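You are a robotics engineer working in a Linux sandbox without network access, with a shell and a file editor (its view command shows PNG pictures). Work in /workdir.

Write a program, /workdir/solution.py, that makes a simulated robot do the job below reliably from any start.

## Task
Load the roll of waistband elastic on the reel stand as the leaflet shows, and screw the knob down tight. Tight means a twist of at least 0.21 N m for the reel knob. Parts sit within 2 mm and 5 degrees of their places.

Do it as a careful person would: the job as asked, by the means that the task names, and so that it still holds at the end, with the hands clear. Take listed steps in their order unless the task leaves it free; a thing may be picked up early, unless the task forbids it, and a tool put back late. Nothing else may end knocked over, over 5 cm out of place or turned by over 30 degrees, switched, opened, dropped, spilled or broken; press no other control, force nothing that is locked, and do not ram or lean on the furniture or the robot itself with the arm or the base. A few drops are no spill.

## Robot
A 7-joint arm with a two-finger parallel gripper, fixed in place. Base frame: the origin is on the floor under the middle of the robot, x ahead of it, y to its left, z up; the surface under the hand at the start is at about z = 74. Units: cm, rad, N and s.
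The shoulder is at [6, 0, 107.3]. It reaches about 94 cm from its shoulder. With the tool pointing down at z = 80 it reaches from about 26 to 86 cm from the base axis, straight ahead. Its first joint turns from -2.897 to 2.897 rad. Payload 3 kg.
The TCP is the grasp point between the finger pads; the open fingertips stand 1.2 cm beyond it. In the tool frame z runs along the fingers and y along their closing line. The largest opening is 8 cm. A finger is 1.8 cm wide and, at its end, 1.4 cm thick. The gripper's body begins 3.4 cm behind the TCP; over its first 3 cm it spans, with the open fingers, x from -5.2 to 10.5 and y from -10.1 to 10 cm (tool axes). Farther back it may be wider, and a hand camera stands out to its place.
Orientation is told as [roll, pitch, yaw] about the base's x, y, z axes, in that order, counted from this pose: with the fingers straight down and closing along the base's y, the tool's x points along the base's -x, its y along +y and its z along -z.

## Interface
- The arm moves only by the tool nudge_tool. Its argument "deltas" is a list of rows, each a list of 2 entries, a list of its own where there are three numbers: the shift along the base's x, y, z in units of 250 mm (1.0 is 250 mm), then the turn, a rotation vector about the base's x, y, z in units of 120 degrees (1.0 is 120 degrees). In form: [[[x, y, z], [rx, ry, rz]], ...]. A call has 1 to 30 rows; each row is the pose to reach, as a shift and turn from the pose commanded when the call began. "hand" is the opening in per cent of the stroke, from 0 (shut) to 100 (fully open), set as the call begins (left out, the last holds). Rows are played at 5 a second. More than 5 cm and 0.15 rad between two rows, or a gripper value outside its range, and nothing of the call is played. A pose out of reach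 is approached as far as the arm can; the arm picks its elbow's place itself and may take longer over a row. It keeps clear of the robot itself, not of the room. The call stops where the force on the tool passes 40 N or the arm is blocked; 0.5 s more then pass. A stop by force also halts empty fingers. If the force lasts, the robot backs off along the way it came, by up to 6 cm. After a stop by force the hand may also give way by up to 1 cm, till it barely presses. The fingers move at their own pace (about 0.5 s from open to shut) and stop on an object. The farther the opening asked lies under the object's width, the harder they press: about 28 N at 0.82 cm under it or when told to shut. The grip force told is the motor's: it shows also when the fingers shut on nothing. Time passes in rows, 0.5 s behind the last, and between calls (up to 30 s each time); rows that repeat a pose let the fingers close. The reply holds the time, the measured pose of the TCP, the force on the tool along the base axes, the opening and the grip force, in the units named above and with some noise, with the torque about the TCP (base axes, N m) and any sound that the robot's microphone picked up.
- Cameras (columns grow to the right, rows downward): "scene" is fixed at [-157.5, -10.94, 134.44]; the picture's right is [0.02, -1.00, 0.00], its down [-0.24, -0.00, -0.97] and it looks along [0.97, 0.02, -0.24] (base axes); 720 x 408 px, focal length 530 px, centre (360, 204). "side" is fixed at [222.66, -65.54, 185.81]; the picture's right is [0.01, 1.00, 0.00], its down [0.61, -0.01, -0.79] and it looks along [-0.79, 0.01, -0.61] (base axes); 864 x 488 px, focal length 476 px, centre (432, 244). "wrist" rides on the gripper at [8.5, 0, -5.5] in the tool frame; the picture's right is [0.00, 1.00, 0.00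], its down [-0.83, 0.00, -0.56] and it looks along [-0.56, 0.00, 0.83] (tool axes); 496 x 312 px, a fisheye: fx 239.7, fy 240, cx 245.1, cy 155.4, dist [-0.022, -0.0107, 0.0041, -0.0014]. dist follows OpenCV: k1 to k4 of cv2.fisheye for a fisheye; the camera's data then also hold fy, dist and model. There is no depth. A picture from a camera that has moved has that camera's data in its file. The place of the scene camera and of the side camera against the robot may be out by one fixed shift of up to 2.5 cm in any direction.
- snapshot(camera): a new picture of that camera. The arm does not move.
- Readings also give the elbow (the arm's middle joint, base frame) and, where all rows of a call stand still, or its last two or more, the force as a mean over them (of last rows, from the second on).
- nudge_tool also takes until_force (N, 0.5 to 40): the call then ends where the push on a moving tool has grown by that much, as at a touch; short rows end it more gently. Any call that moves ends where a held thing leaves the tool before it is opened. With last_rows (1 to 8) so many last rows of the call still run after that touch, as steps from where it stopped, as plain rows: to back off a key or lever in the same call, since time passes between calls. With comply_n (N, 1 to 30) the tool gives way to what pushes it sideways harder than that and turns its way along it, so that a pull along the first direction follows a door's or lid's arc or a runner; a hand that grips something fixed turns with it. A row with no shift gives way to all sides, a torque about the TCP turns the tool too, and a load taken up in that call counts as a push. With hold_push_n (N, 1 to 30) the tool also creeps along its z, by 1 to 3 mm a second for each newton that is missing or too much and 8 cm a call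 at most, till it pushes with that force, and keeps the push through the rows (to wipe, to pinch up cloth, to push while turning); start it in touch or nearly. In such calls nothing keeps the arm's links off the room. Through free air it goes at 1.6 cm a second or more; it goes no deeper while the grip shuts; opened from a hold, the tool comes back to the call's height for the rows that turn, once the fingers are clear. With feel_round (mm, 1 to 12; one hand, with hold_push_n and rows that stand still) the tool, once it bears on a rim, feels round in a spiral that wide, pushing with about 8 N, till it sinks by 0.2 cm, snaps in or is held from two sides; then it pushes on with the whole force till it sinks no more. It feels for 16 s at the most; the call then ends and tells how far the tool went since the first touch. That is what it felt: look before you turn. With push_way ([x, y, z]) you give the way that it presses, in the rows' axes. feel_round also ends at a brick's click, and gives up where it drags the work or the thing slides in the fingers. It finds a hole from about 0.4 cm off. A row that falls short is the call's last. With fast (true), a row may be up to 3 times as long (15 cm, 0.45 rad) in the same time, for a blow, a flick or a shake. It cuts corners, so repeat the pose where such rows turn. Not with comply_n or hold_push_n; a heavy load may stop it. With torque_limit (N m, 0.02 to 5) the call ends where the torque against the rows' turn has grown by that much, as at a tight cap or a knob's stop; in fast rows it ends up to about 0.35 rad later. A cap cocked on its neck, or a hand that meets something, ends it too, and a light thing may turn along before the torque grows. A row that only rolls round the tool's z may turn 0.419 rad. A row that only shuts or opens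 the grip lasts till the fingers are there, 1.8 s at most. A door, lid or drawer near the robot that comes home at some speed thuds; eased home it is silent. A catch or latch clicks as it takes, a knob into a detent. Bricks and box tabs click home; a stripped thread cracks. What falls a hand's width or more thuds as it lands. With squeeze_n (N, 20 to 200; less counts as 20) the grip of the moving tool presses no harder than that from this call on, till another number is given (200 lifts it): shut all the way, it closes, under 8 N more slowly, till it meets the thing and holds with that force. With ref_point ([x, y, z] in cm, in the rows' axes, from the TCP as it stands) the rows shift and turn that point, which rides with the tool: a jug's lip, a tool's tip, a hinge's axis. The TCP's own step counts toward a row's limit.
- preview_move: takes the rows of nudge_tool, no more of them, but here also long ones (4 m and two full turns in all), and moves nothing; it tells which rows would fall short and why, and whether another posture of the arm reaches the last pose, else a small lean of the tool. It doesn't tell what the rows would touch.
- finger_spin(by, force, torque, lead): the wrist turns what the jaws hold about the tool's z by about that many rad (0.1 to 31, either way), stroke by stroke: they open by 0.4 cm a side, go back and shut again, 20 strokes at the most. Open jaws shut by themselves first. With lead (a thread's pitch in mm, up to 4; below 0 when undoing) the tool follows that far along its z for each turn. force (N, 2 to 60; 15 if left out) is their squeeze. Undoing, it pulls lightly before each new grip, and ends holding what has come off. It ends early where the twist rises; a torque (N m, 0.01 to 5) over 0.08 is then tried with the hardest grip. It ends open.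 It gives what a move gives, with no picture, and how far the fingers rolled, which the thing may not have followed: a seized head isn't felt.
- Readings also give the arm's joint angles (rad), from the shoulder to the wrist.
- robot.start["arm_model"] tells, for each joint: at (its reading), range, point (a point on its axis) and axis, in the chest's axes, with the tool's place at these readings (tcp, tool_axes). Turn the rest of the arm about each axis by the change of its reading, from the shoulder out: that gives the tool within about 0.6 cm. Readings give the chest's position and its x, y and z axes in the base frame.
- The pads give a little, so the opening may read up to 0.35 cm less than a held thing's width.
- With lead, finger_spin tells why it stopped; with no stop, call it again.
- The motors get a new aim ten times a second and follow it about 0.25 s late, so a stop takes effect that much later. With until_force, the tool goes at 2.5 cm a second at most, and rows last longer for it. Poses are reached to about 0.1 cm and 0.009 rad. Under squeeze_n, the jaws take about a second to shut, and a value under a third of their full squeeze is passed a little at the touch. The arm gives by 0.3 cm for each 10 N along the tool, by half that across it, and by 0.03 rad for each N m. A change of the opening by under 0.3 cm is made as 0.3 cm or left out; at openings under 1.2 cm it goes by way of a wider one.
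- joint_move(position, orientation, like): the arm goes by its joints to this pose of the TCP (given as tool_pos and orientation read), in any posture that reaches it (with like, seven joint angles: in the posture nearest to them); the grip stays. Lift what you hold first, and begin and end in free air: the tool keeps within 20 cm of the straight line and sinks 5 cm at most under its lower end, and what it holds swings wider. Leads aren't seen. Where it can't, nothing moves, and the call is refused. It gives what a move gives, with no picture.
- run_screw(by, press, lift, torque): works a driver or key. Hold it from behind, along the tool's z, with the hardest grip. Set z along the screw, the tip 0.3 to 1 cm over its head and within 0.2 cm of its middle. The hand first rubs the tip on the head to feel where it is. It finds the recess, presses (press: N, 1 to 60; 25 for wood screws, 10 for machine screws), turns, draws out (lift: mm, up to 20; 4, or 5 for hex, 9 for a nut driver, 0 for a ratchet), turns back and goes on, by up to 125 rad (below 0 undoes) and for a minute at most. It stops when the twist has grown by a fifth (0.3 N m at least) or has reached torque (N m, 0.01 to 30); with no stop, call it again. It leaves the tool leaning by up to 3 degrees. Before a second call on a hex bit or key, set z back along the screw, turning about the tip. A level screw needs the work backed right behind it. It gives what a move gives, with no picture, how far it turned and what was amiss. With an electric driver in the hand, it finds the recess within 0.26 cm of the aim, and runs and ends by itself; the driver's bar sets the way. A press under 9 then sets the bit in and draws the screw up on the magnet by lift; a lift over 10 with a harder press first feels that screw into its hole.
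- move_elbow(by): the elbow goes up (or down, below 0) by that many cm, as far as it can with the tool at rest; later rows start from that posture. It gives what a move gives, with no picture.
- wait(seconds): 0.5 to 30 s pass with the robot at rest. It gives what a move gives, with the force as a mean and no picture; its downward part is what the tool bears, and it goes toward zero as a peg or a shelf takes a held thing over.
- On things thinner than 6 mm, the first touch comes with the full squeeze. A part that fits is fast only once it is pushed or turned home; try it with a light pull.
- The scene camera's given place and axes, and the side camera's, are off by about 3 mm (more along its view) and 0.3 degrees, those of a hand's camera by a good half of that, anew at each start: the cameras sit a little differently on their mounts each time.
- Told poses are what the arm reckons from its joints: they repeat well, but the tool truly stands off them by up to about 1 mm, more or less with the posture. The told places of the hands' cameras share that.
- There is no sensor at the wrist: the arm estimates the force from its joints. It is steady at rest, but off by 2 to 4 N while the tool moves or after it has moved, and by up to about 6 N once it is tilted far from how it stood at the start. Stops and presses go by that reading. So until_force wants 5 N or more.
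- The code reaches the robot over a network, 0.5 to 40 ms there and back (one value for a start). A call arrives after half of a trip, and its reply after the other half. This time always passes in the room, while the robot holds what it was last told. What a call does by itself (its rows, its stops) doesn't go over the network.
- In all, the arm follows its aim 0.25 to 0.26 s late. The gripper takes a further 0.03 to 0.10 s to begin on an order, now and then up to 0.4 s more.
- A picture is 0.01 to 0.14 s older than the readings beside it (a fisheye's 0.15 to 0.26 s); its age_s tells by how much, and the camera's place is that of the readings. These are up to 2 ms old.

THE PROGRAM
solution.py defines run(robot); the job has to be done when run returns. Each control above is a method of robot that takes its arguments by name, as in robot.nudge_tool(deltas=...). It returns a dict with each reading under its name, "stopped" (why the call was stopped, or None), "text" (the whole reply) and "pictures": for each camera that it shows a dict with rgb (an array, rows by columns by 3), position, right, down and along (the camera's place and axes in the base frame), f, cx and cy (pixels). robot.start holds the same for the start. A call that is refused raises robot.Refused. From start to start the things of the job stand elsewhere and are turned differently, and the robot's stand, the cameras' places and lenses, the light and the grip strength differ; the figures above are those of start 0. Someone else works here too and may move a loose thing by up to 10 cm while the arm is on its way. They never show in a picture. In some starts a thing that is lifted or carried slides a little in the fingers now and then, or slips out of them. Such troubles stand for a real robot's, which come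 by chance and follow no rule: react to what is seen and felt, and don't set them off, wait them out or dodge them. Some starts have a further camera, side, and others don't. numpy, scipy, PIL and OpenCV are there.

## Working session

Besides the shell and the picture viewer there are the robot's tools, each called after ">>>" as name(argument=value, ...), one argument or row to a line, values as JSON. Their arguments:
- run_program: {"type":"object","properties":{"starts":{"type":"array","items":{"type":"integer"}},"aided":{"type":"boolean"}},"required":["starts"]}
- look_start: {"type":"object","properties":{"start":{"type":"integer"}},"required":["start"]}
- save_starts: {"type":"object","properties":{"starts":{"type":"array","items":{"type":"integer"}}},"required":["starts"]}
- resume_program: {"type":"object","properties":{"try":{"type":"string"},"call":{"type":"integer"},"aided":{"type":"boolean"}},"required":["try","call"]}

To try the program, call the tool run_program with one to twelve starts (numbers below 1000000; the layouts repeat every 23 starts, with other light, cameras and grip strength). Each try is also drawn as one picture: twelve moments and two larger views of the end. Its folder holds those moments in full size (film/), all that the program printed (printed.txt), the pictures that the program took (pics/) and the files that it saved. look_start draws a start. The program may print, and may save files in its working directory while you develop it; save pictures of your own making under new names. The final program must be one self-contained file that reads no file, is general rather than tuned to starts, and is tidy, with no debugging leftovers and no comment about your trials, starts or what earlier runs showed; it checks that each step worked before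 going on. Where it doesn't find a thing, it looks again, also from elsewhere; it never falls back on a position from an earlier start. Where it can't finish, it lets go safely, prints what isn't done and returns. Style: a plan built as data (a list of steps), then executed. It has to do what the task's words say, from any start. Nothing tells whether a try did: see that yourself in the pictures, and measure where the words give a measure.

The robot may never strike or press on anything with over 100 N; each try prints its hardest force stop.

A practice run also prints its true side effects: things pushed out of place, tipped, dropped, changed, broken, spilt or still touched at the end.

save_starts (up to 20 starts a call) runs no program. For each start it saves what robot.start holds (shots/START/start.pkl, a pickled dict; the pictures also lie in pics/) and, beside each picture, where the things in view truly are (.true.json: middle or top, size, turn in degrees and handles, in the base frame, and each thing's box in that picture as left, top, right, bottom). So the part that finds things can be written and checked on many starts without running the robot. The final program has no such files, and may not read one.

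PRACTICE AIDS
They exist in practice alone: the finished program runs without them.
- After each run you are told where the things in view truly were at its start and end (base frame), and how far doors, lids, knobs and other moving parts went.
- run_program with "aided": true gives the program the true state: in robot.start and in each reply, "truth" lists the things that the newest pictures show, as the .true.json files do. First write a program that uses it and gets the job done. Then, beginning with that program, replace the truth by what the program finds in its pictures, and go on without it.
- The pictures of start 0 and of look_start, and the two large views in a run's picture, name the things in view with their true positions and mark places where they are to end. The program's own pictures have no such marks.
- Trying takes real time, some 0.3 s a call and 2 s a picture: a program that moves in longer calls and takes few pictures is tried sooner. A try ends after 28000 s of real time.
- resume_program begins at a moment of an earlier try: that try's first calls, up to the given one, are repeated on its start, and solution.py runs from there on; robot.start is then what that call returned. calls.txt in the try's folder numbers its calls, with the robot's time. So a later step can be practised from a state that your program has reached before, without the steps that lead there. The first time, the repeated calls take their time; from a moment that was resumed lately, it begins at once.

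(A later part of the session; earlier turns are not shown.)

>>> run_program(
  starts=[1022,0,1],
  aided=true,
)

```text
start 1022: the program ran to its end; ended at 21 s after 9 calls; force stops 0; side effects: none; picture: runs/027_start1022/film.png
truly, at the start (base frame, cm): reel stand middle [23.4, 74.8, 78.4], turned -10.0 degrees; lower flange middle [2.5, 61.8, 76.1], turned 145.0 degrees; reel core middle [38.6, 63.4, 76.0], turned 165.0 degrees; elastic roll middle [50.6, 74.5, 76.0], turned -27.0 degrees; upper flange middle [3.5, 80.5, 75.8], turned 1.0 degrees; reel knob middle [49.0, 63.5, 75.8], turned 0.0 degrees
truly, at the end (base frame, cm): reel stand middle [23.4, 74.8, 78.4], turned -10.0 degrees; lower flange middle [2.5, 61.8, 76.1], turned 145.0 degrees; reel core middle [38.6, 63.4, 76.0], turned 165.0 degrees; elastic roll middle [50.6, 74.5, 76.0], turned -27.0 degrees; upper flange middle [3.5, 80.5, 75.8], turned 1.0 degrees; reel knob middle [49.0, 63.5, 75.8], turned 0.0 degrees; elastic board middle [44.5, 71.0, 74.4], turned 0.0 degrees
start 0.0 [-19.63, 35.43, 109.81] [ 1.21 -0.57  0.87  2.35  0.46  1.22  1.82] [ -4. -10. 137.] [0.0, 0.0, 0.0] None {}
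preview 30 {'stopped': None, 'text': "would fall short: row 10, 15, 16, 17, 18, 19, 20, 21, 22, 23, 24, 25, 26, 27, 28, 29, 30 (row 10: the arm would meet the robot's body; short by 1.4 cm and 0.017 rad; another posture of the arm reaches the last pose)", 'would fall short': "row 10, 15, 16, 17, 18, 19, 20, 21, 22, 23, 24, 25, 26, 27, 28, 29, 30 (row 10: the arm would meet the robot's body; short by 1.4 cm and 0.017 rad; another posture of the arm reaches the last pose)", 'pictures': {}}
(2.6, 46, 118, True) 2.8 [-33.42, 23.75, 117.98] [ 1.53 -0.54  0.87  2.11  0.4   1.42  1.23] [ -1. -11. 137.] [1.5, -3.5, -2.5] None {}
(3.1, 40, 122, True) 5.1 [-33.95, 1.67, 122.03] [ 1.94 -0.83  0.78  2.15  0.54  1.64  1.04] [  8. -20. 133.] [1.4, -1.2, 0.7] None {}
(3.1, 26, 122, True) 6.6 [-19.95, 1.04, 122.01] [ 2.14 -1.17  0.48  2.43  0.46  1.8   0.93] [ 17. -24. 126.] [0.3, -2.7, 0.2] None {}
(3.1, 14, 122, True) 10.6 [-7.93, 0.54, 121.98] [ 2.48 -1.39  0.2   2.57  0.21  1.95 -0.5 ] [ 28. -19. 121.] [0.7, 0.2, 0.5] None {}
(1.5, 14, 122, True) 14.5 [7.01, 13.91, 122.03] [ 1.72 -1.34 -0.08  2.58 -0.08  1.9   0.18] [ 11. -28. 123.] [-1.1, -1.1, 1.4] None {}
(1.5, 49, 112, True) 17.6 [9.46, 48.91, 111.99] [ 1.78 -0.21 -0.26  2.17 -0.06  1.18  0.04] [  8.   2. 140.] [0.9, -2.7, 0.6] None {}
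(0.9, 60, 100, True) 20.9 [43.26, 46.98, 99.98] [ 1.45  0.27 -0.58  1.96  0.18  0.97 -0.12] [ 12.  14. 136.] [-1.7, 0.3, 0.2] None {}
preview 7 {'stopped': None, 'text': 'every row is in reach', 'every row is in reach': '', 'pictures': {}}

start 0: the program ran to its end; ended at 21 s after 9 calls; force stops 0; side effects: none; picture: runs/027_start0/film.png
truly, at the start (base frame, cm): reel stand middle [23.8, 65.2, 78.4], turned -11.0 degrees; lower flange middle [-2.0, 56.4, 76.1], turned -128.0 degrees; reel core middle [38.5, 61.2, 76.0], turned 166.0 degrees; elastic roll middle [40.8, 73.5, 76.0], turned -87.0 degrees; upper flange middle [4.5, 75.5, 75.8], turned 0.0 degrees; reel knob middle [47.0, 63.1, 75.8], turned -144.0 degrees
truly, at the end (base frame, cm): reel stand middle [23.8, 65.2, 78.4], turned -11.0 degrees; lower flange middle [-2.0, 56.4, 76.1], turned -128.0 degrees; reel core middle [38.5, 61.2, 76.0], turned 166.0 degrees; elastic roll middle [40.8, 73.5, 76.0], turned -87.0 degrees; upper flange middle [4.5, 75.5, 75.8], turned 0.0 degrees; reel knob middle [47.0, 63.1, 75.8], turned -144.0 degrees; elastic board middle [44.8, 67.7, 74.4], turned 5.0 degrees
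start 0.0 [-14.26, 36.57, 111.39] [ 0.96 -0.76  0.91  2.36  0.59  1.35  1.57] [-10. -11. 134.] [0.0, 0.0, 0.0] None {}
preview 30 {'stopped': None, 'text': "would fall short: row 6, 11, 12, 13, 14, 15, 16, 17, 18, 19, 20, 21, 22, 23, 24, 25, 26, 27, 28, 29, 30 (row 6: the arm would meet the robot's body; short by 0.6 cm and 0.017 rad; another posture of the arm reaches the last pose)", 'would fall short': "row 6, 11, 12, 13, 14, 15, 16, 17, 18, 19, 20, 21, 22, 23, 24, 25, 26, 27, 28, 29, 30 (row 6: the arm would meet the robot's body; short by 0.6 cm and 0.017 rad; another posture of the arm reaches the last pose)", 'pictures': {}}
(2.6, 46, 118, True) 3.0 [-33.43, 23.7, 118.04] [ 1.25 -0.76  1.    2.09  0.62  1.54  1.04] [ -6. -16. 133.] [-1.5, 1.4, -0.9] None {}
(3.1, 40, 122, True) 5.4 [-33.95, 1.67, 122.01] [ 1.74 -0.99  0.83  2.13  0.68  1.75  0.9 ] [  4. -24. 129.] [-1.3, 3.2, -0.7] None {}
(3.1, 26, 122, True) 6.9 [-19.97, 1.05, 121.99] [ 1.93 -1.27  0.54  2.41  0.55  1.9   0.78] [ 12. -28. 123.] [-3.8, 2.3, -1.3] None {}
(3.1, 14, 122, True) 10.8 [-7.96, 0.6, 122.0] [ 2.46 -1.39  0.2   2.57  0.22  1.96 -0.52] [ 28. -20. 121.] [-1.2, 0.2, -1.0] None {}
(1.5, 14, 122, True) 14.7 [6.99, 13.98, 122.01] [ 1.7  -1.34 -0.07  2.58 -0.07  1.89  0.16] [ 10. -28. 123.] [-1.3, 1.6, -1.8] None {}
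(1.5, 49, 112, True) 17.8 [9.44, 48.9, 111.95] [ 1.76 -0.21 -0.24  2.17 -0.05  1.18  0.04] [  8.   2. 140.] [-0.6, 1.0, -0.6] None {}
(0.9, 60, 100, True) 21.1 [43.27, 47.01, 100.02] [ 1.42  0.26 -0.55  1.96  0.16  0.96 -0.11] [ 12.  14. 136.] [-2.5, 2.1, 0.8] None {}
preview 7 {'stopped': None, 'text': 'every row is in reach', 'every row is in reach': '', 'pictures': {}}

start 1: the program ran to its end; ended at 21 s after 9 calls; force stops 0; side effects: none; picture: runs/027_start1/film.png
truly, at the start (base frame, cm): reel stand middle [24.4, 69.8, 78.4], turned 0.0 degrees; lower flange middle [-2.5, 60.8, 76.1], turned 42.0 degrees; reel core middle [39.3, 67.0, 76.0], turned 121.0 degrees; elastic roll middle [41.2, 80.5, 76.0], turned 25.0 degrees; upper flange middle [4.5, 80.5, 75.8], turned 0.0 degrees; reel knob middle [47.6, 65.9, 75.8], turned -177.0 degrees
truly, at the end (base frame, cm): reel stand middle [24.4, 69.8, 78.4], turned 0.0 degrees; lower flange middle [-2.5, 60.8, 76.1], turned 42.0 degrees; reel core middle [39.3, 67.0, 76.0], turned 121.0 degrees; elastic roll middle [41.2, 80.5, 76.0], turned 25.0 degrees; upper flange middle [4.5, 80.5, 75.8], turned 0.0 degrees; reel knob middle [47.6, 65.9, 75.8], turned -177.0 degrees; elastic board middle [44.5, 71.0, 74.4], turned 0.0 degrees
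start 0.0 [-18.93, 44.67, 109.26] [ 0.33 -1.21  1.21  2.06  1.08  1.7   1.32] [-24.  -2. 121.] [0.0, 0.0, 0.0] None {}
preview 30 {'stopped': None, 'text': "would fall short: row 12, 13, 14, 15, 16, 17, 18, 19, 20, 21, 22, 23, 24, 25, 26, 27, 28, 29, 30 (row 12: the arm would meet the robot's body; short by 0.5 cm and 0.017 rad; another posture of the arm reaches the last pose)", 'would fall short': "row 12, 13, 14, 15, 16, 17, 18, 19, 20, 21, 22, 23, 24, 25, 26, 27, 28, 29, 30 (row 12: the arm would meet the robot's body; short by 0.5 cm and 0.017 rad; another posture of the arm reaches the last pose)", 'pictures': {}}
(2.6, 46, 118, True) 2.8 [-33.44, 23.64, 117.99] [ 0.92 -1.19  1.    2.04  0.95  1.86  0.78] [-16. -18. 123.] [0.8, 0.4, 0.6] None {}
(3.1, 40, 122, True) 5.1 [-33.95, 1.64, 121.95] [ 1.39 -1.33  0.81  2.08  0.92  2.05  0.66] [ -5. -28. 120.] [0.1, 0.6, 0.8] None {}
(3.1, 26, 122, True) 6.6 [-19.97, 1.05, 121.97] [ 1.57 -1.48  0.56  2.37  0.68  2.12  0.5 ] [  2. -31. 117.] [-1.4, -1.1, 0.7] None {}
(3.1, 14, 122, True) 10.5 [-8.0, 0.64, 121.98] [ 2.24 -1.44  0.25  2.56  0.28  2.   -0.7 ] [ 23. -25. 119.] [-0.2, 0.0, -0.1] None {}
(1.5, 14, 122, True) 14.4 [7.04, 13.94, 121.94] [ 1.49 -1.33  0.    2.58  0.    1.89 -0.01] [  4. -29. 123.] [0.7, -0.4, -0.7] None {}
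(1.5, 49, 112, True) 17.6 [9.48, 48.87, 111.98] [ 1.46 -0.21  0.04  2.17  0.01  1.18 -0.01] [  6.   2. 140.] [-0.4, -0.1, -0.6] None {}
(0.9, 60, 100, True) 20.9 [43.29, 46.96, 99.94] [ 1.16  0.24 -0.27  1.96  0.08  0.96 -0.05] [ 14.  13. 136.] [-0.5, 0.3, 0.3] None {}
preview 7 {'stopped': None, 'text': 'every row is in reach', 'every row is in reach': '', 'pictures': {}}
```

```bash
cd /workdir && cat mk.sh && wc -l src/*.py dev/* && cat src/b_arm.py
```

```text
#!/bin/bash
cd /workdir; cat src/a_sight.py src/b_arm.py src/c_job.py > solution.py
for f in "$@"; do cat $f >> solution.py; done
python3 -c "import ast;ast.parse(open('solution.py').read())"
    311 src/a_sight.py
    154 src/b_arm.py
    717 src/c_job.py
     43 dev/base.py
     44 dev/bundle.py
    484 dev/c_job_v1.py
      1 dev/cams.pkl
      1 dev/colours.pkl
     52 dev/colours.py
     18 dev/det.py
     36 dev/ev.py
     37 dev/evalfit.py
     15 dev/exp_83.py
     15 dev/exp_hook.py
     41 dev/exp_knob.py
     16 dev/exp_roll.py
     28 dev/geo.py
     23 dev/heldknob.py
     53 dev/hook.py
     51 dev/knobcmp.py
     22 dev/knobfit.py
     19 dev/knobrun.py
     62 dev/meas.py
      8 dev/nospin.py
      8 dev/postures.py
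     12 dev/rollrel.py
     12 dev/sheet.py
      3 dev/sum.sh
   2286 total


# ---------------------------------------------------------------- moving

SHOULDER = np.array([6.0, 0.0, 107.3])
DOWN = np.diag([-1.0, 1.0, -1.0])       # the tool's axes with the fingers straight down


@dataclass
class Pose:
    """The TCP and the tool's axes, as columns."""
    point: np.ndarray
    axes: np.ndarray

    def shifted(self, by):
        return Pose(self.point + by, self.axes)

    def drawn_back(self, distance):
        return self.shifted(-distance * self.axes[:, 2])

    def at_height(self, z):
        return self.shifted((z - self.point[2]) * UP)

    def to_base(self, spot):
        return Spot(self.point + self.axes @ spot.foot, self.axes @ spot.axis)

    def to_tool(self, spot):
        return Spot((spot.foot - self.point) @ self.axes, spot.axis @ self.axes)

    def in_reach(self, spare=0.8):
        """The wrist lies 21 cm behind and 8.8 cm beside the TCP, at most 71.9 cm from the shoulder."""
        arm = self.point - SHOULDER
        along = arm @ self.axes[:, 2]
        return np.hypot(along - 21.0, np.sqrt(arm @ arm - along ** 2) - 8.8) < 71.9 - spare


def bearing(point):
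    """Direction and level distance of a point from the shoulder."""
    x, y = point[:2] - SHOULDER[:2]
    return np.arctan2(y, x), np.hypot(x, y)


def point_at(direction, distance, z):
    return np.array([SHOULDER[0] + distance * np.cos(direction), SHOULDER[1] + distance * np.sin(direction), z])


def posed(point, spin=0.0, lean=0.0, tip=0.0):
    """Fingers down, camera toward the robot; then tipped camera up, spun about the plumb line, and leaned outward."""
    return Pose(point, turn(bearing(point)[0] * UP) @ turn([0, -lean, 0]) @ turn(spin * UP) @ DOWN @ turn([0, tip, 0]))


def path(start, end, pace, eased):
    """Poses from start to end, round the shoulder, so that the wrist never passes its stop."""
    ends = []
    for pose in (start, end):
        twist = Rotation.from_matrix(posed(pose.point).axes.T @ pose.axes).as_rotvec()
        ends.append(np.r_[bearing(pose.point), pose.point[2], twist])
    change = ends[1] - ends[0]
    length = np.linalg.norm([change[0] * max(ends[0][1], ends[1][1]), change[1], change[2]])
    angle = abs(change[0]) + np.linalg.norm(change[3:])
    count = int(np.ceil(max(length / pace, angle / 0.095, 1)))
    poses = []
    for share in np.arange(1, count + 1) / count:
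        state = ends[0] + change * (share * share * (3 - 2 * share) if eased else share)
        point = point_at(*state[:3])
        poses.append(Pose(point, posed(point).axes @ turn(state[3:])))
    return poses


class Arm:
    """The robot's controls, in poses."""

    def __init__(self, robot):
        self.robot = robot
        self.reading = robot.start
        self.aim = self.pose
        self.camera_error = np.zeros(3)

    @property
    def pose(self):
        axes = Rotation.from_euler('xyz', self.reading['orientation']).as_matrix() @ DOWN
        return Pose(np.array(self.reading['tool_pos'], float), axes)

    @property
    def gap(self):
        return self.reading['finger_gap']

    def play(self, poses, **options):
        """One call through these poses. True if it got to the last."""
        rows = [[list((pose.point - self.aim.point) / 25.0),
                 list(Rotation.from_matrix(pose.axes @ self.aim.axes.T).as_rotvec() / np.radians(120))]
                for pose in poses]
        self.reading = self.robot.nudge_tool(deltas=rows, **options)
        shift = np.linalg.norm(self.pose.point - poses[-1].point)
        twist = Rotation.from_matrix(self.pose.axes.T @ poses[-1].axes).magnitude()
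        stopped = bool(self.reading['stopped'])
        self.aim = self.pose if stopped or shift > 0.2 or twist > 0.014 else poses[-1]
        return not stopped and shift < 1.2

    def move(self, *goals, pace=3.0, rest=2, eased=True, **options):
        """Go through the goals and stand still for some rows. True if it got there."""
        poses = [pose for ends in zip((self.aim,) + goals, goals) for pose in path(*ends, pace, eased)]
        poses += [goals[-1]] * rest
        return all(self.play(poses[first:first + 30], **options) for first in range(0, len(poses), 30))

    def creep(self, goal, pace=0.3, rest=1, force=7):
        """Go slowly and stop at a touch. True if there was none."""
        return self.move(goal, pace=pace, rest=rest, eased=False, until_force=force)

    def open_to(self, width):
        self.play([self.aim], hand=min(width / 8.0, 1.0) * 100)

    def shut(self):
        self.play([self.aim] * 3, hand=0)

    def press(self, push):
        """Go along the fingers until the hand bears on something with this force."""
        self.play([self.aim] * 8, hold_push_n=push)
        self.aim = self.pose

    def ease_off(self, height):
        """Take the push off, and rise to this height if the hand is lower."""
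        self.play([self.aim.drawn_back(0.4)] * 2)
        self.aim = self.pose
        if self.aim.point[2] < height:
            self.move(self.aim.at_height(height), rest=1)

    def feel_for_hole(self, push):
        """Push lightly and feel round for the hole. True if the held part sank in, or is held sideways."""
        touch = self.pose.point
        self.play([self.aim] * 3, hold_push_n=push, feel_round=4)
        self.aim = self.pose
        return 'sank' in (self.reading['stopped'] or '') or np.linalg.norm((self.pose.point - touch)[:2]) < 0.2

    def drag(self, by, push):
        """Press on what is under the fingertips, and slide it a short, level way."""
        self.press(push)
        goal = self.pose.point + by
        for _ in range(4):
            left = (goal - self.pose.point) * [1, 1, 0]
            if left @ unit(by) > 0.03:
                self.play([self.aim.shifted(left)] * 3, hold_push_n=push)

    def screw(self, angle, torque, pitch):
        """Turn what is between the jaws, stroke by stroke. True if the twist rose to the torque."""
        self.reading = self.robot.finger_spin(by=angle, force=15, torque=torque, lead=float(np.sign(angle) * pitch))
        self.aim = self.pose
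        return 'torque asked' in (self.reading['stopped'] or '')

    def look(self):
        picture = dict(self.robot.snapshot(camera='wrist')['pictures']['wrist'])
        axes = np.array([picture['right'], picture['down'], picture['along']])
        picture['position'] = picture['position'] + self.camera_error @ axes
        return View(picture, self.pose.point, self.pose.axes, self.gap)
```

```bash
cd /workdir && cat src/c_job.py | head -450
```

```text
# ---------------------------------------------------------------- the job

@dataclass(frozen=True)
class Fitting:
    """How a part is held and where it goes. Heights on the stand count from the stand's foot."""
    width: float         # of what the jaws close on
    offset: float        # from the part's axis to the middle of that
    grip: float          # TCP over the part's foot
    rock: float          # how far the closing jaws may tip it, rad
    skew: float          # how askew it should at most lie in the jaws, rad
    entry: float         # its foot meets what it goes over
    seat: float          # its foot when it is home
    lowest: float        # the TCP, with the hand still clear of the spindle and the core

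    @property
    def opening(self):
        return self.width + 1.4


FITTINGS = {
    LOWER: Fitting(width=2.8, offset=0.0, grip=2.4, rock=0.04, skew=0.2, entry=8.8, seat=3.0, lowest=5.7),
    CORE: Fitting(width=5.0, offset=0.0, grip=2.2, rock=0.12, skew=0.2, entry=5.6, seat=3.3, lowest=5.7),
    ROLL: Fitting(width=3.1, offset=3.95, grip=2.6, rock=0.47, skew=0.2, entry=5.8, seat=3.3, lowest=7.7),
    UPPER: Fitting(width=2.8, offset=0.0, grip=2.0, rock=0.04, skew=0.2, entry=8.8, seat=5.8, lowest=5.7),
    KNOB: Fitting(width=3.15, offset=0.0, grip=1.8, rock=0.2, skew=0.03, entry=8.8, seat=7.9, lowest=5.7),
}
PITCH = 1.25             # of the stud, mm
TORQUES = (0.3, 0.3, 0.3, 0.3, 0.25, 0.25)      # N m asked of the knob, call by call; tight is 0.21 or more
OVER = STAND.height + 1.5                # a carried part's foot passes over the spindle at this height
CLEAR = TABLE + STAND.height + 4.0       # at this height the fingers pass over everything on the table
ATTEMPTS = 8


class Setback(Exception):
    """A step did not work out, and may be tried again."""


class Stuck(Exception):
    """The job cannot be finished."""


def finger_points(opening):
    """Points on the two fingers, in the tool's axes."""
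    return np.array([[x, side * (opening / 2 + y), z] for side in (-1, 1) for x in (-0.9, 0.0, 0.9)
                     for y, z in ((0.0, 1.2), (1.4, 1.2), (1.5, -0.6), (2.6, -3.2))])


PALM_POINTS = np.array([[x, y, np.interp(x, (-5.2, -4.4, 7.6, 10.5), (-4.6, -3.4, -3.4, -5.3))]
                        for x in np.linspace(-5.2, 10.5, 17) for y in np.linspace(-10.1, 10.1, 21)
                        if abs(x) < 5.3 or abs(y) < 6])


def clearance(points, part, spot):
    """How far the points stay from a part, taken as a disc with a post in its middle."""
    height = (points - spot.foot) @ spot.axis
    distance = np.linalg.norm(points - spot.foot - height[:, None] * spot.axis, axis=1)
    disc = np.maximum(distance - part.radius, height - (part.height if part.radius < 6 else part.face))
    post = np.maximum(distance - 1.4, height - part.height)
    return float(np.minimum(disc, post).min())


def crowding(pose, opening, obstacles):
    """By how much the hand comes nearer than 0.8 cm to the obstacles, or its body to the boards."""
    palm = pose.point + PALM_POINTS @ pose.axes.T
    hand = np.vstack([pose.point + finger_points(opening) @ pose.axes.T, palm])
    return max(0.8 - min([clearance(hand, *other) for other in obstacles] + [palm[:, 2].min() - BOARD]), 0.0)


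def drawn_in(pose):
    """The pose, raised over everything and brought so near that the hand can turn freely."""
    direction, distance = bearing(pose.point)
    return Pose(point_at(direction, min(distance, 64.0), CLEAR), pose.axes)


def righting_tip(axis):
    """How far to tip the hand to stand up a thing with this axis in the jaws, as far as the table leaves room."""
    return np.clip(np.arctan2(axis[0], -axis[2]), np.radians(-25), np.radians(50))


def seat_height(part):
    return FITTINGS[part].seat if part in FITTINGS else 0.0


def apart(one, other):
    return float(np.linalg.norm((one.foot - other.foot)[:2]))


class Job:
    """What is known of the table, and the skills that the plan's steps are made of."""

    def __init__(self, robot):
        self.arm = Arm(robot)
        self.known = {}          # where each part was last seen
        self.stack = [STAND]     # what sits on the spindle's axis, from the bottom up
        self.laid_out = {}       # where each part lay when it was first taken
        self.taken_at = {}       # the pose in which it was last taken off the table
        self.held = None         # the part in the jaws
        self.hold = None         # and where it lies in the tool's axes
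        self.spin = 0.0          # of the hand about the fingers

    # ---- looking

    def travel(self, *goals, **options):
        if not self.arm.move(*goals, **options):
            raise Setback('the arm was stopped on its way')

    def go_over(self, pose, **options):
        """Go to a pose by a way that passes over everything on the table."""
        goals = [end.at_height(CLEAR) for end in (self.arm.aim, pose) if end.point[2] < CLEAR - 0.5]
        self.travel(*goals, pose, **options)

    def look(self):
        """A picture, less what the held part hides."""
        view = self.arm.look()
        if self.held:
            view.hide_part(self.held, self.held_spot())
        return view

    def guesses(self, view, part):
        """Places where a part may lie by its colour: on the table, or on the stand and what is on it."""
        if part in self.stack:
            levels = [seat_height(part)]
        elif part in self.taken_at:
            levels = [0.4, FITTINGS[part].entry] + [seat_height(other) + other.face for other in self.stack]
        else:
            levels = [0.4]
        for level in levels:
            for score, guess in candidates(view, part, TABLE + level):
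                from_stand = apart(guess, self.known[STAND]) if STAND in self.known else None
                if not 30 < bearing(guess.foot)[1] < 95:
                    continue
                if level != levels[0] and from_stand > STAND.radius + part.radius:
                    continue
                if part.radius < 5 and (from_stand is None or from_stand > 50):
                    continue
                yield score, guess

    def sight(self, view, part):
        """The likeliest place of a part in a view, or None."""
        found = []
        for score, guess in self.guesses(view, part):
            near = np.linalg.norm(view.origin - guess.foot) < 30
            spot = measure([view], part, guess, 1.2, (2.0, 1.0, 0.1) if near and part is not KNOB else (2.0, 0.5, 0.02))
            if spot.quality > (0.3 if part is KNOB and part in self.taken_at else 0.7):
                spot.quality *= score
                found.append(spot)
        return max(found, key=lambda spot: spot.quality, default=None)

    def look_over(self, direction):
        """Note the parts that show from high up in this direction."""
        self.travel(posed(point_at(direction, 49.0, TABLE + 38.0)), hand=100)
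        view = self.look()
        for part in PARTS:
            spot = self.sight(view, part)
            if spot and (part not in self.known or spot.quality > self.known[part].quality):
                self.known[part] = spot
            if spot and part is STAND:
                view.hide(np.vstack([spot.at(height) + 2.0 * spot.spokes(8) for height in (1.0, STAND.height)]))

    def survey(self):
        """Turn until the stand shows, then look about it for the other parts."""
        first = bearing(self.arm.pose.point)[0]
        for direction in first + np.array([0.0, -0.6, 0.6, -1.2, 1.2, -1.8, 1.8]):
            if STAND not in self.known and abs(direction) < 2.4:
                self.look_over(direction)
        if STAND not in self.known:
            raise Stuck('the reel stand was not found')
        for direction in bearing(self.known[STAND].foot)[0] + np.array([0.0, -0.45, 0.45]):
            if len(self.known) < len(PARTS):
                self.look_over(direction)

    def lookouts(self, part):
        """Poses to look for a part from: about where it was, then over the whole table."""
        direction, distance = bearing(self.known.get(part, self.known[STAND]).foot)
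        middle = bearing(self.known[STAND].foot)[0]
        distance = np.clip(distance, 48.0, 72.0)
        if self.held:
            for by in (18.0, -18.0, 26.0, -26.0):
                yield posed(point_at(direction + by / distance, distance - 4.0, TABLE + 18.0))
            return
        yield posed(point_at(direction, distance - 2.0, TABLE + 24.0))
        for distance, height, turns in ((49.0, 38.0, (0.0, -0.45, 0.45)), (68.0, 30.0, (0.35, 0.0, -0.35)),
                                        (40.0, 30.0, (-0.4, 0.4))):
            for by in turns:
                yield posed(point_at(middle + by, distance, TABLE + height))

    def close_look(self, part):
        """Look at a part from just over where it was last seen. Gives the view, or None if it is not there."""
        for _ in range(3):
            last = self.known[part]
            direction, distance = bearing(last.foot)
            height = CLEAR + 2.0 * (apart(last, self.known[STAND]) < STAND.radius)
            self.go_over(posed(point_at(direction, min(distance, 79.0), height), self.spin), hand=100)
            view = self.look()
            spot = self.sight(view, part)
            if not spot:
                return None
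            self.known[part] = spot
            if apart(spot, last) < 3.0:
                return view
        return None

    def find(self, part):
        """Measure a part from close by; where it is gone, search for it."""
        view = self.close_look(part) if part in self.known else None
        for pose in self.lookouts(part):
            if view:
                break
            self.go_over(pose, hand=100)
            spot = self.sight(self.look(), part)
            if spot:
                self.known[part] = spot
                view = self.close_look(part)
        if not view:
            raise Stuck(f'the {part.name} was not found')
        return view

    def calibrate(self, part):
        """Find how far the camera sits from its told place, by measuring one part from several sides."""
        views = [self.find(part)]
        over = self.arm.aim.point
        for spin, lean in ((0.0, -0.4), (1.1, 0.0), (-1.1, 0.0)):
            self.travel(posed(over, spin, lean))
            views.append(self.look())
        spots = [measure([view], part, self.known[part]) for view in views]
        terms = np.vstack([np.c_[np.eye(3), -view.axes.T] for view in views] + [0.1 * np.eye(6)[3:]])
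        feet = np.concatenate([spot.foot for spot in spots] + [np.zeros(3)])
        answer = np.linalg.lstsq(terms, feet, rcond=None)[0]
        if min(spot.quality for spot in spots) < 0.6 or np.abs(terms @ answer - feet).max() > 0.25:
            raise Setback('the pictures of the hand camera do not agree')
        self.arm.camera_error += answer[3:]

    # ---- the stand and what is on it

    def on_stand(self, height):
        return Spot(self.known[STAND].foot + height * UP, UP)

    def seat_of(self, part):
        return self.on_stand(seat_height(part))

    def stand_is_under(self, part, spot):
        """Put the stand, and all that is on it, under a part of the stack that was just measured."""
        self.known[STAND] = Spot(np.r_[spot.at(part.face)[:2], self.known[STAND].foot[2]], UP)
        for other in self.stack[1:]:
            self.known[other] = self.seat_of(other)

    def track_stand(self, view):
        """Measure the stand by the topmost wide rim on it. False if it is not where it was."""
        rim = [part for part in self.stack if part.radius > 6][-1]
        for part in self.stack[self.stack.index(rim) + 1:]:
            view.hide_part(part, self.seat_of(part))
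        spot = measure([view], rim, self.seat_of(rim), 0.8, (1.0, 0.01, 0.002))
        if spot.quality < 0.5 or apart(spot, self.known[STAND]) > 1.0:
            return False
        self.stand_is_under(rim, spot)
        return True

    def find_stand(self):
        """Find the stand anew, with an empty hand or past a held part."""
        top = [part for part in self.stack if part.radius > 5][-1]
        if not self.held:
            self.spin = 0.0
            self.find(top)
            self.stand_is_under(top, self.known[top])
            return
        for pose in self.lookouts(top):
            self.carry(pose)
            spot = self.sight(self.look(), top)
            if spot:
                self.stand_is_under(top, spot)
                return
        raise Setback('the stand does not show past the held part')

    def measure_stand(self):
        self.spin = 0.0
        self.find(STAND)

    # ---- picking up

    def obstacles(self, part, view):
        """What lies about a part: the stack, and the loose parts near it, also as this view shows them."""
        found = [(other, self.seat_of(other)) for other in self.stack]
        for other in PARTS:
            if other is not part and other not in self.stack and other in self.known:
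                if apart(self.known[other], self.known[part]) < other.radius + 18.0:
                    found += [(other, spot) for spot in (self.known[other], self.sight(view, other)) if spot]
        return found

    def plan_grasp(self, part, obstacles):
        """The grasp in reach that keeps the hand clearest and holds the part straightest: (pose, spin)."""
        fitting, spot = FITTINGS[part], self.known[part]
        fingers = finger_points(fitting.opening)
        floor = part.face if part.radius > 6 else 0.0
        tilt = turn(np.cross(UP, spot.axis))
        wanted = -np.pi / 2 if fitting.offset else 0.0
        options = []
        for spin in np.radians(np.arange(-105, 106, 15)):
            wall = np.copysign(fitting.offset, spin) * (tilt @ posed(spot.foot, spin).axes[:, 1])
            for lean in np.radians(np.arange(0, 27)):
                axes = tilt @ posed(spot.foot, spin, lean).axes
                sunk = -(fingers @ axes.T @ spot.axis).min()
                pose = Pose(spot.at(max(fitting.grip, floor + sunk + 0.15)) + wall, axes)
                if pose.in_reach():
                    break
            skew, rock = np.abs(np.arcsin(spot.axis @ axes[:, :2]))
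            if not pose.in_reach() or rock > fitting.rock:
                continue
            cost = 0.2 * abs(spin - wanted) + 2 * lean + 1.5 * (skew > fitting.skew)
            options.append((cost + 4 * crowding(pose, fitting.opening, obstacles), spin, pose))
        if not options:
            raise Stuck(f'the {part.name} is out of reach')
        _, spin, pose = min(options, key=lambda option: option[0])
        return pose, spin

    def confirm(self, part, views):
        """Take one more picture of a part on the way to it. Gives how far all of them move its grip."""
        view, last = self.look(), self.known[part]
        alone = measure([view], part, last, 0.4, (0.3, 0.1, 0.02))
        if alone.quality < 0.35 or apart(alone, last) > 0.5:
            raise Setback(f'the {part.name} is no longer where it was')
        views.append(view)
        self.known[part] = measure(views, part, last, 0.2, (1.0, 0.5, 0.01 if part is KNOB else 0.1))
        return self.known[part].at(FITTINGS[part].grip) - last.at(FITTINGS[part].grip)

    def pick(self, part, view):
        """Take the part that was just measured in this view."""
        fitting, views = FITTINGS[part], [view]
        grasp, self.spin = self.plan_grasp(part, self.obstacles(part, view))
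        self.travel(Pose(self.arm.aim.point, grasp.axes), grasp.drawn_back(4.5), hand=fitting.opening / 8 * 100)
        for least in (0.0, 0.15):
            change = self.confirm(part, views)
            grasp = grasp.shifted(change)
            if np.linalg.norm(change) >= least and not self.arm.creep(grasp, pace=0.4, rest=2):
                raise Setback(f'the fingers met something on the way to the {part.name}')
        self.arm.shut()
        self.laid_out.setdefault(part, self.known[part].foot)
        if apart(self.known[part], self.known[STAND]) > STAND.radius + part.radius or part not in self.taken_at:
            self.taken_at[part] = grasp
        lying = self.arm.pose.to_tool(self.known[part])
        axis = unit(lying.axis * [1, 0, 1])
        middle = lying.at(fitting.grip) * [1, 0, 1] + [0, np.sign(lying.foot[1]) * fitting.offset, 0]
        self.held, self.hold = part, Spot(middle - fitting.grip * axis, axis)
        self.check_grip()

    def held_spot(self):
        return self.arm.pose.to_base(self.hold)

    def check_grip(self):
        part = self.held
        if not -1.3 < self.arm.gap - FITTINGS[part].width < 0.6:
            self.known[part], self.held = Spot(np.r_[self.held_spot().foot[:2], TABLE], UP), None
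            raise Setback(f'the {part.name} is not in the jaws')

    # ---- carrying and putting on

    def carry(self, *goals):
        arrived = self.arm.move(*goals, pace=2.0)
        self.check_grip()
        if not arrived:
            raise Setback('the arm was stopped on its way')

    def holding_at(self, height):
        """The pose that holds the part upright on the spindle's axis, with its foot at this height."""
        foot = self.on_stand(height).foot
        axes = posed(foot, self.spin).axes
        lean = np.cross(axes @ self.hold.axis, UP)
        axes = turn(unit(lean) * np.arcsin(np.linalg.norm(lean))) @ axes
        pose = Pose(foot - axes @ self.hold.foot, axes)
        if not pose.in_reach(spare=0.0):
            raise Stuck('the spindle is out of reach')
        return pose

    def lifted_to(self, z):
        """The pose straight over this one at which the held part's lowest edge is at least this high."""
        spot = self.held_spot()
        edge = (spot.foot + self.held.radius * spot.spokes(24))[:, 2].min()
        return self.arm.aim.shifted(max(z - edge, 0.0) * UP)

    def bring_over_stand(self):
        """Carry the part low to the stand's side, then up and over the spindle."""
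        away = (self.held_spot().foot - self.known[STAND].foot) * [1, 1, 0]
        spare = np.linalg.norm(away) - self.held.radius - STAND.radius - 1.5
        goals = [self.lifted_to(TABLE + OVER)]
        if spare > 1.5:
            low = self.lifted_to(TABLE + 5.0)
            goals = [low] + [pose.shifted(-spare * unit(away)) for pose in (low, goals[0])]
        self.carry(*goals, self.holding_at(OVER))

    def measure_hold(self, view):
        """See how the held part lies in the jaws now."""
        part, sway = (KNOB_HELD, (0.03, 0.3, 0.003)) if self.held is KNOB else (self.held, (0.5, 0.5, 0.1))
        spot = max((measure([view], part, self.held_spot(), reach, sway) for reach in (0.3, 1.0)),
                   key=lambda spot: spot.quality)
        if spot.quality < 0.35:
            raise Setback(f'the {part.name} lies askew in the jaws')
        self.hold = self.arm.pose.to_tool(spot)
        view.hide_part(part, spot)

    def line_up(self, height):
        """Hold the part over the spindle with its foot at this height, by sight."""
        for leeway in (0.08, 0.08, 0.1, 0.12, 0.15, 0.2, 0.3):
            view = self.arm.look()
            self.measure_hold(view)
            if not self.track_stand(view):
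                self.carry(self.lifted_to(TABLE + OVER))
                self.find_stand()
                self.carry(self.holding_at(OVER))
                continue
            spot, goal = self.held_spot(), self.holding_at(height)
            miss = self.on_stand(height).foot - spot.foot
            across, there = np.linalg.norm(miss[:2]), abs(miss[2]) < 0.25
            if there and across < leeway and spot.axis[2] > np.cos(0.04):
                return
            if there:
                goal = goal.shifted(0.5 * (self.arm.aim.point - self.arm.pose.point))
            level = [goal.at_height(max(self.arm.aim.point[2], goal.point[2]))] if across > 0.3 else []
            self.carry(*level, goal)
        raise Setback(f'the {self.held.name} does not line up with the spindle')

    def foot_height(self):
        return self.held_spot().foot[2] - self.known[STAND].foot[2]

    def lower(self, pace):
        """Let the part down toward its seat, as far as it goes and the hand has room. True without a touch."""
        fitting = FITTINGS[self.held]
        drop = min(self.foot_height() - fitting.seat - 0.05,
                   self.arm.pose.point[2] - self.known[STAND].foot[2] - fitting.lowest)
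        arrived = drop < 0.1 or self.arm.creep(self.arm.aim.shifted(-drop * UP), pace)
        self.check_grip()
        return arrived

    def thread_on(self):
        """Slide the held part over the spindle, the hub or the core."""
        entry = FITTINGS[self.held].entry
        for _ in range(3):
            self.line_up(entry + 0.5)
            if not self.lower(0.25) and self.foot_height() > entry - 0.6:
                self.arm.press(7)
                if self.foot_height() > entry - 0.7:
                    self.arm.feel_for_hole(8)
                self.arm.ease_off(self.known[STAND].foot[2] + FITTINGS[self.held].lowest)
                self.check_grip()
            self.measure_hold(self.arm.look())
            if self.foot_height() < entry - 0.4:
                return
            self.carry(self.lifted_to(TABLE + entry + 1.0))
        raise Setback(f'the {self.held.name} does not go on')
```

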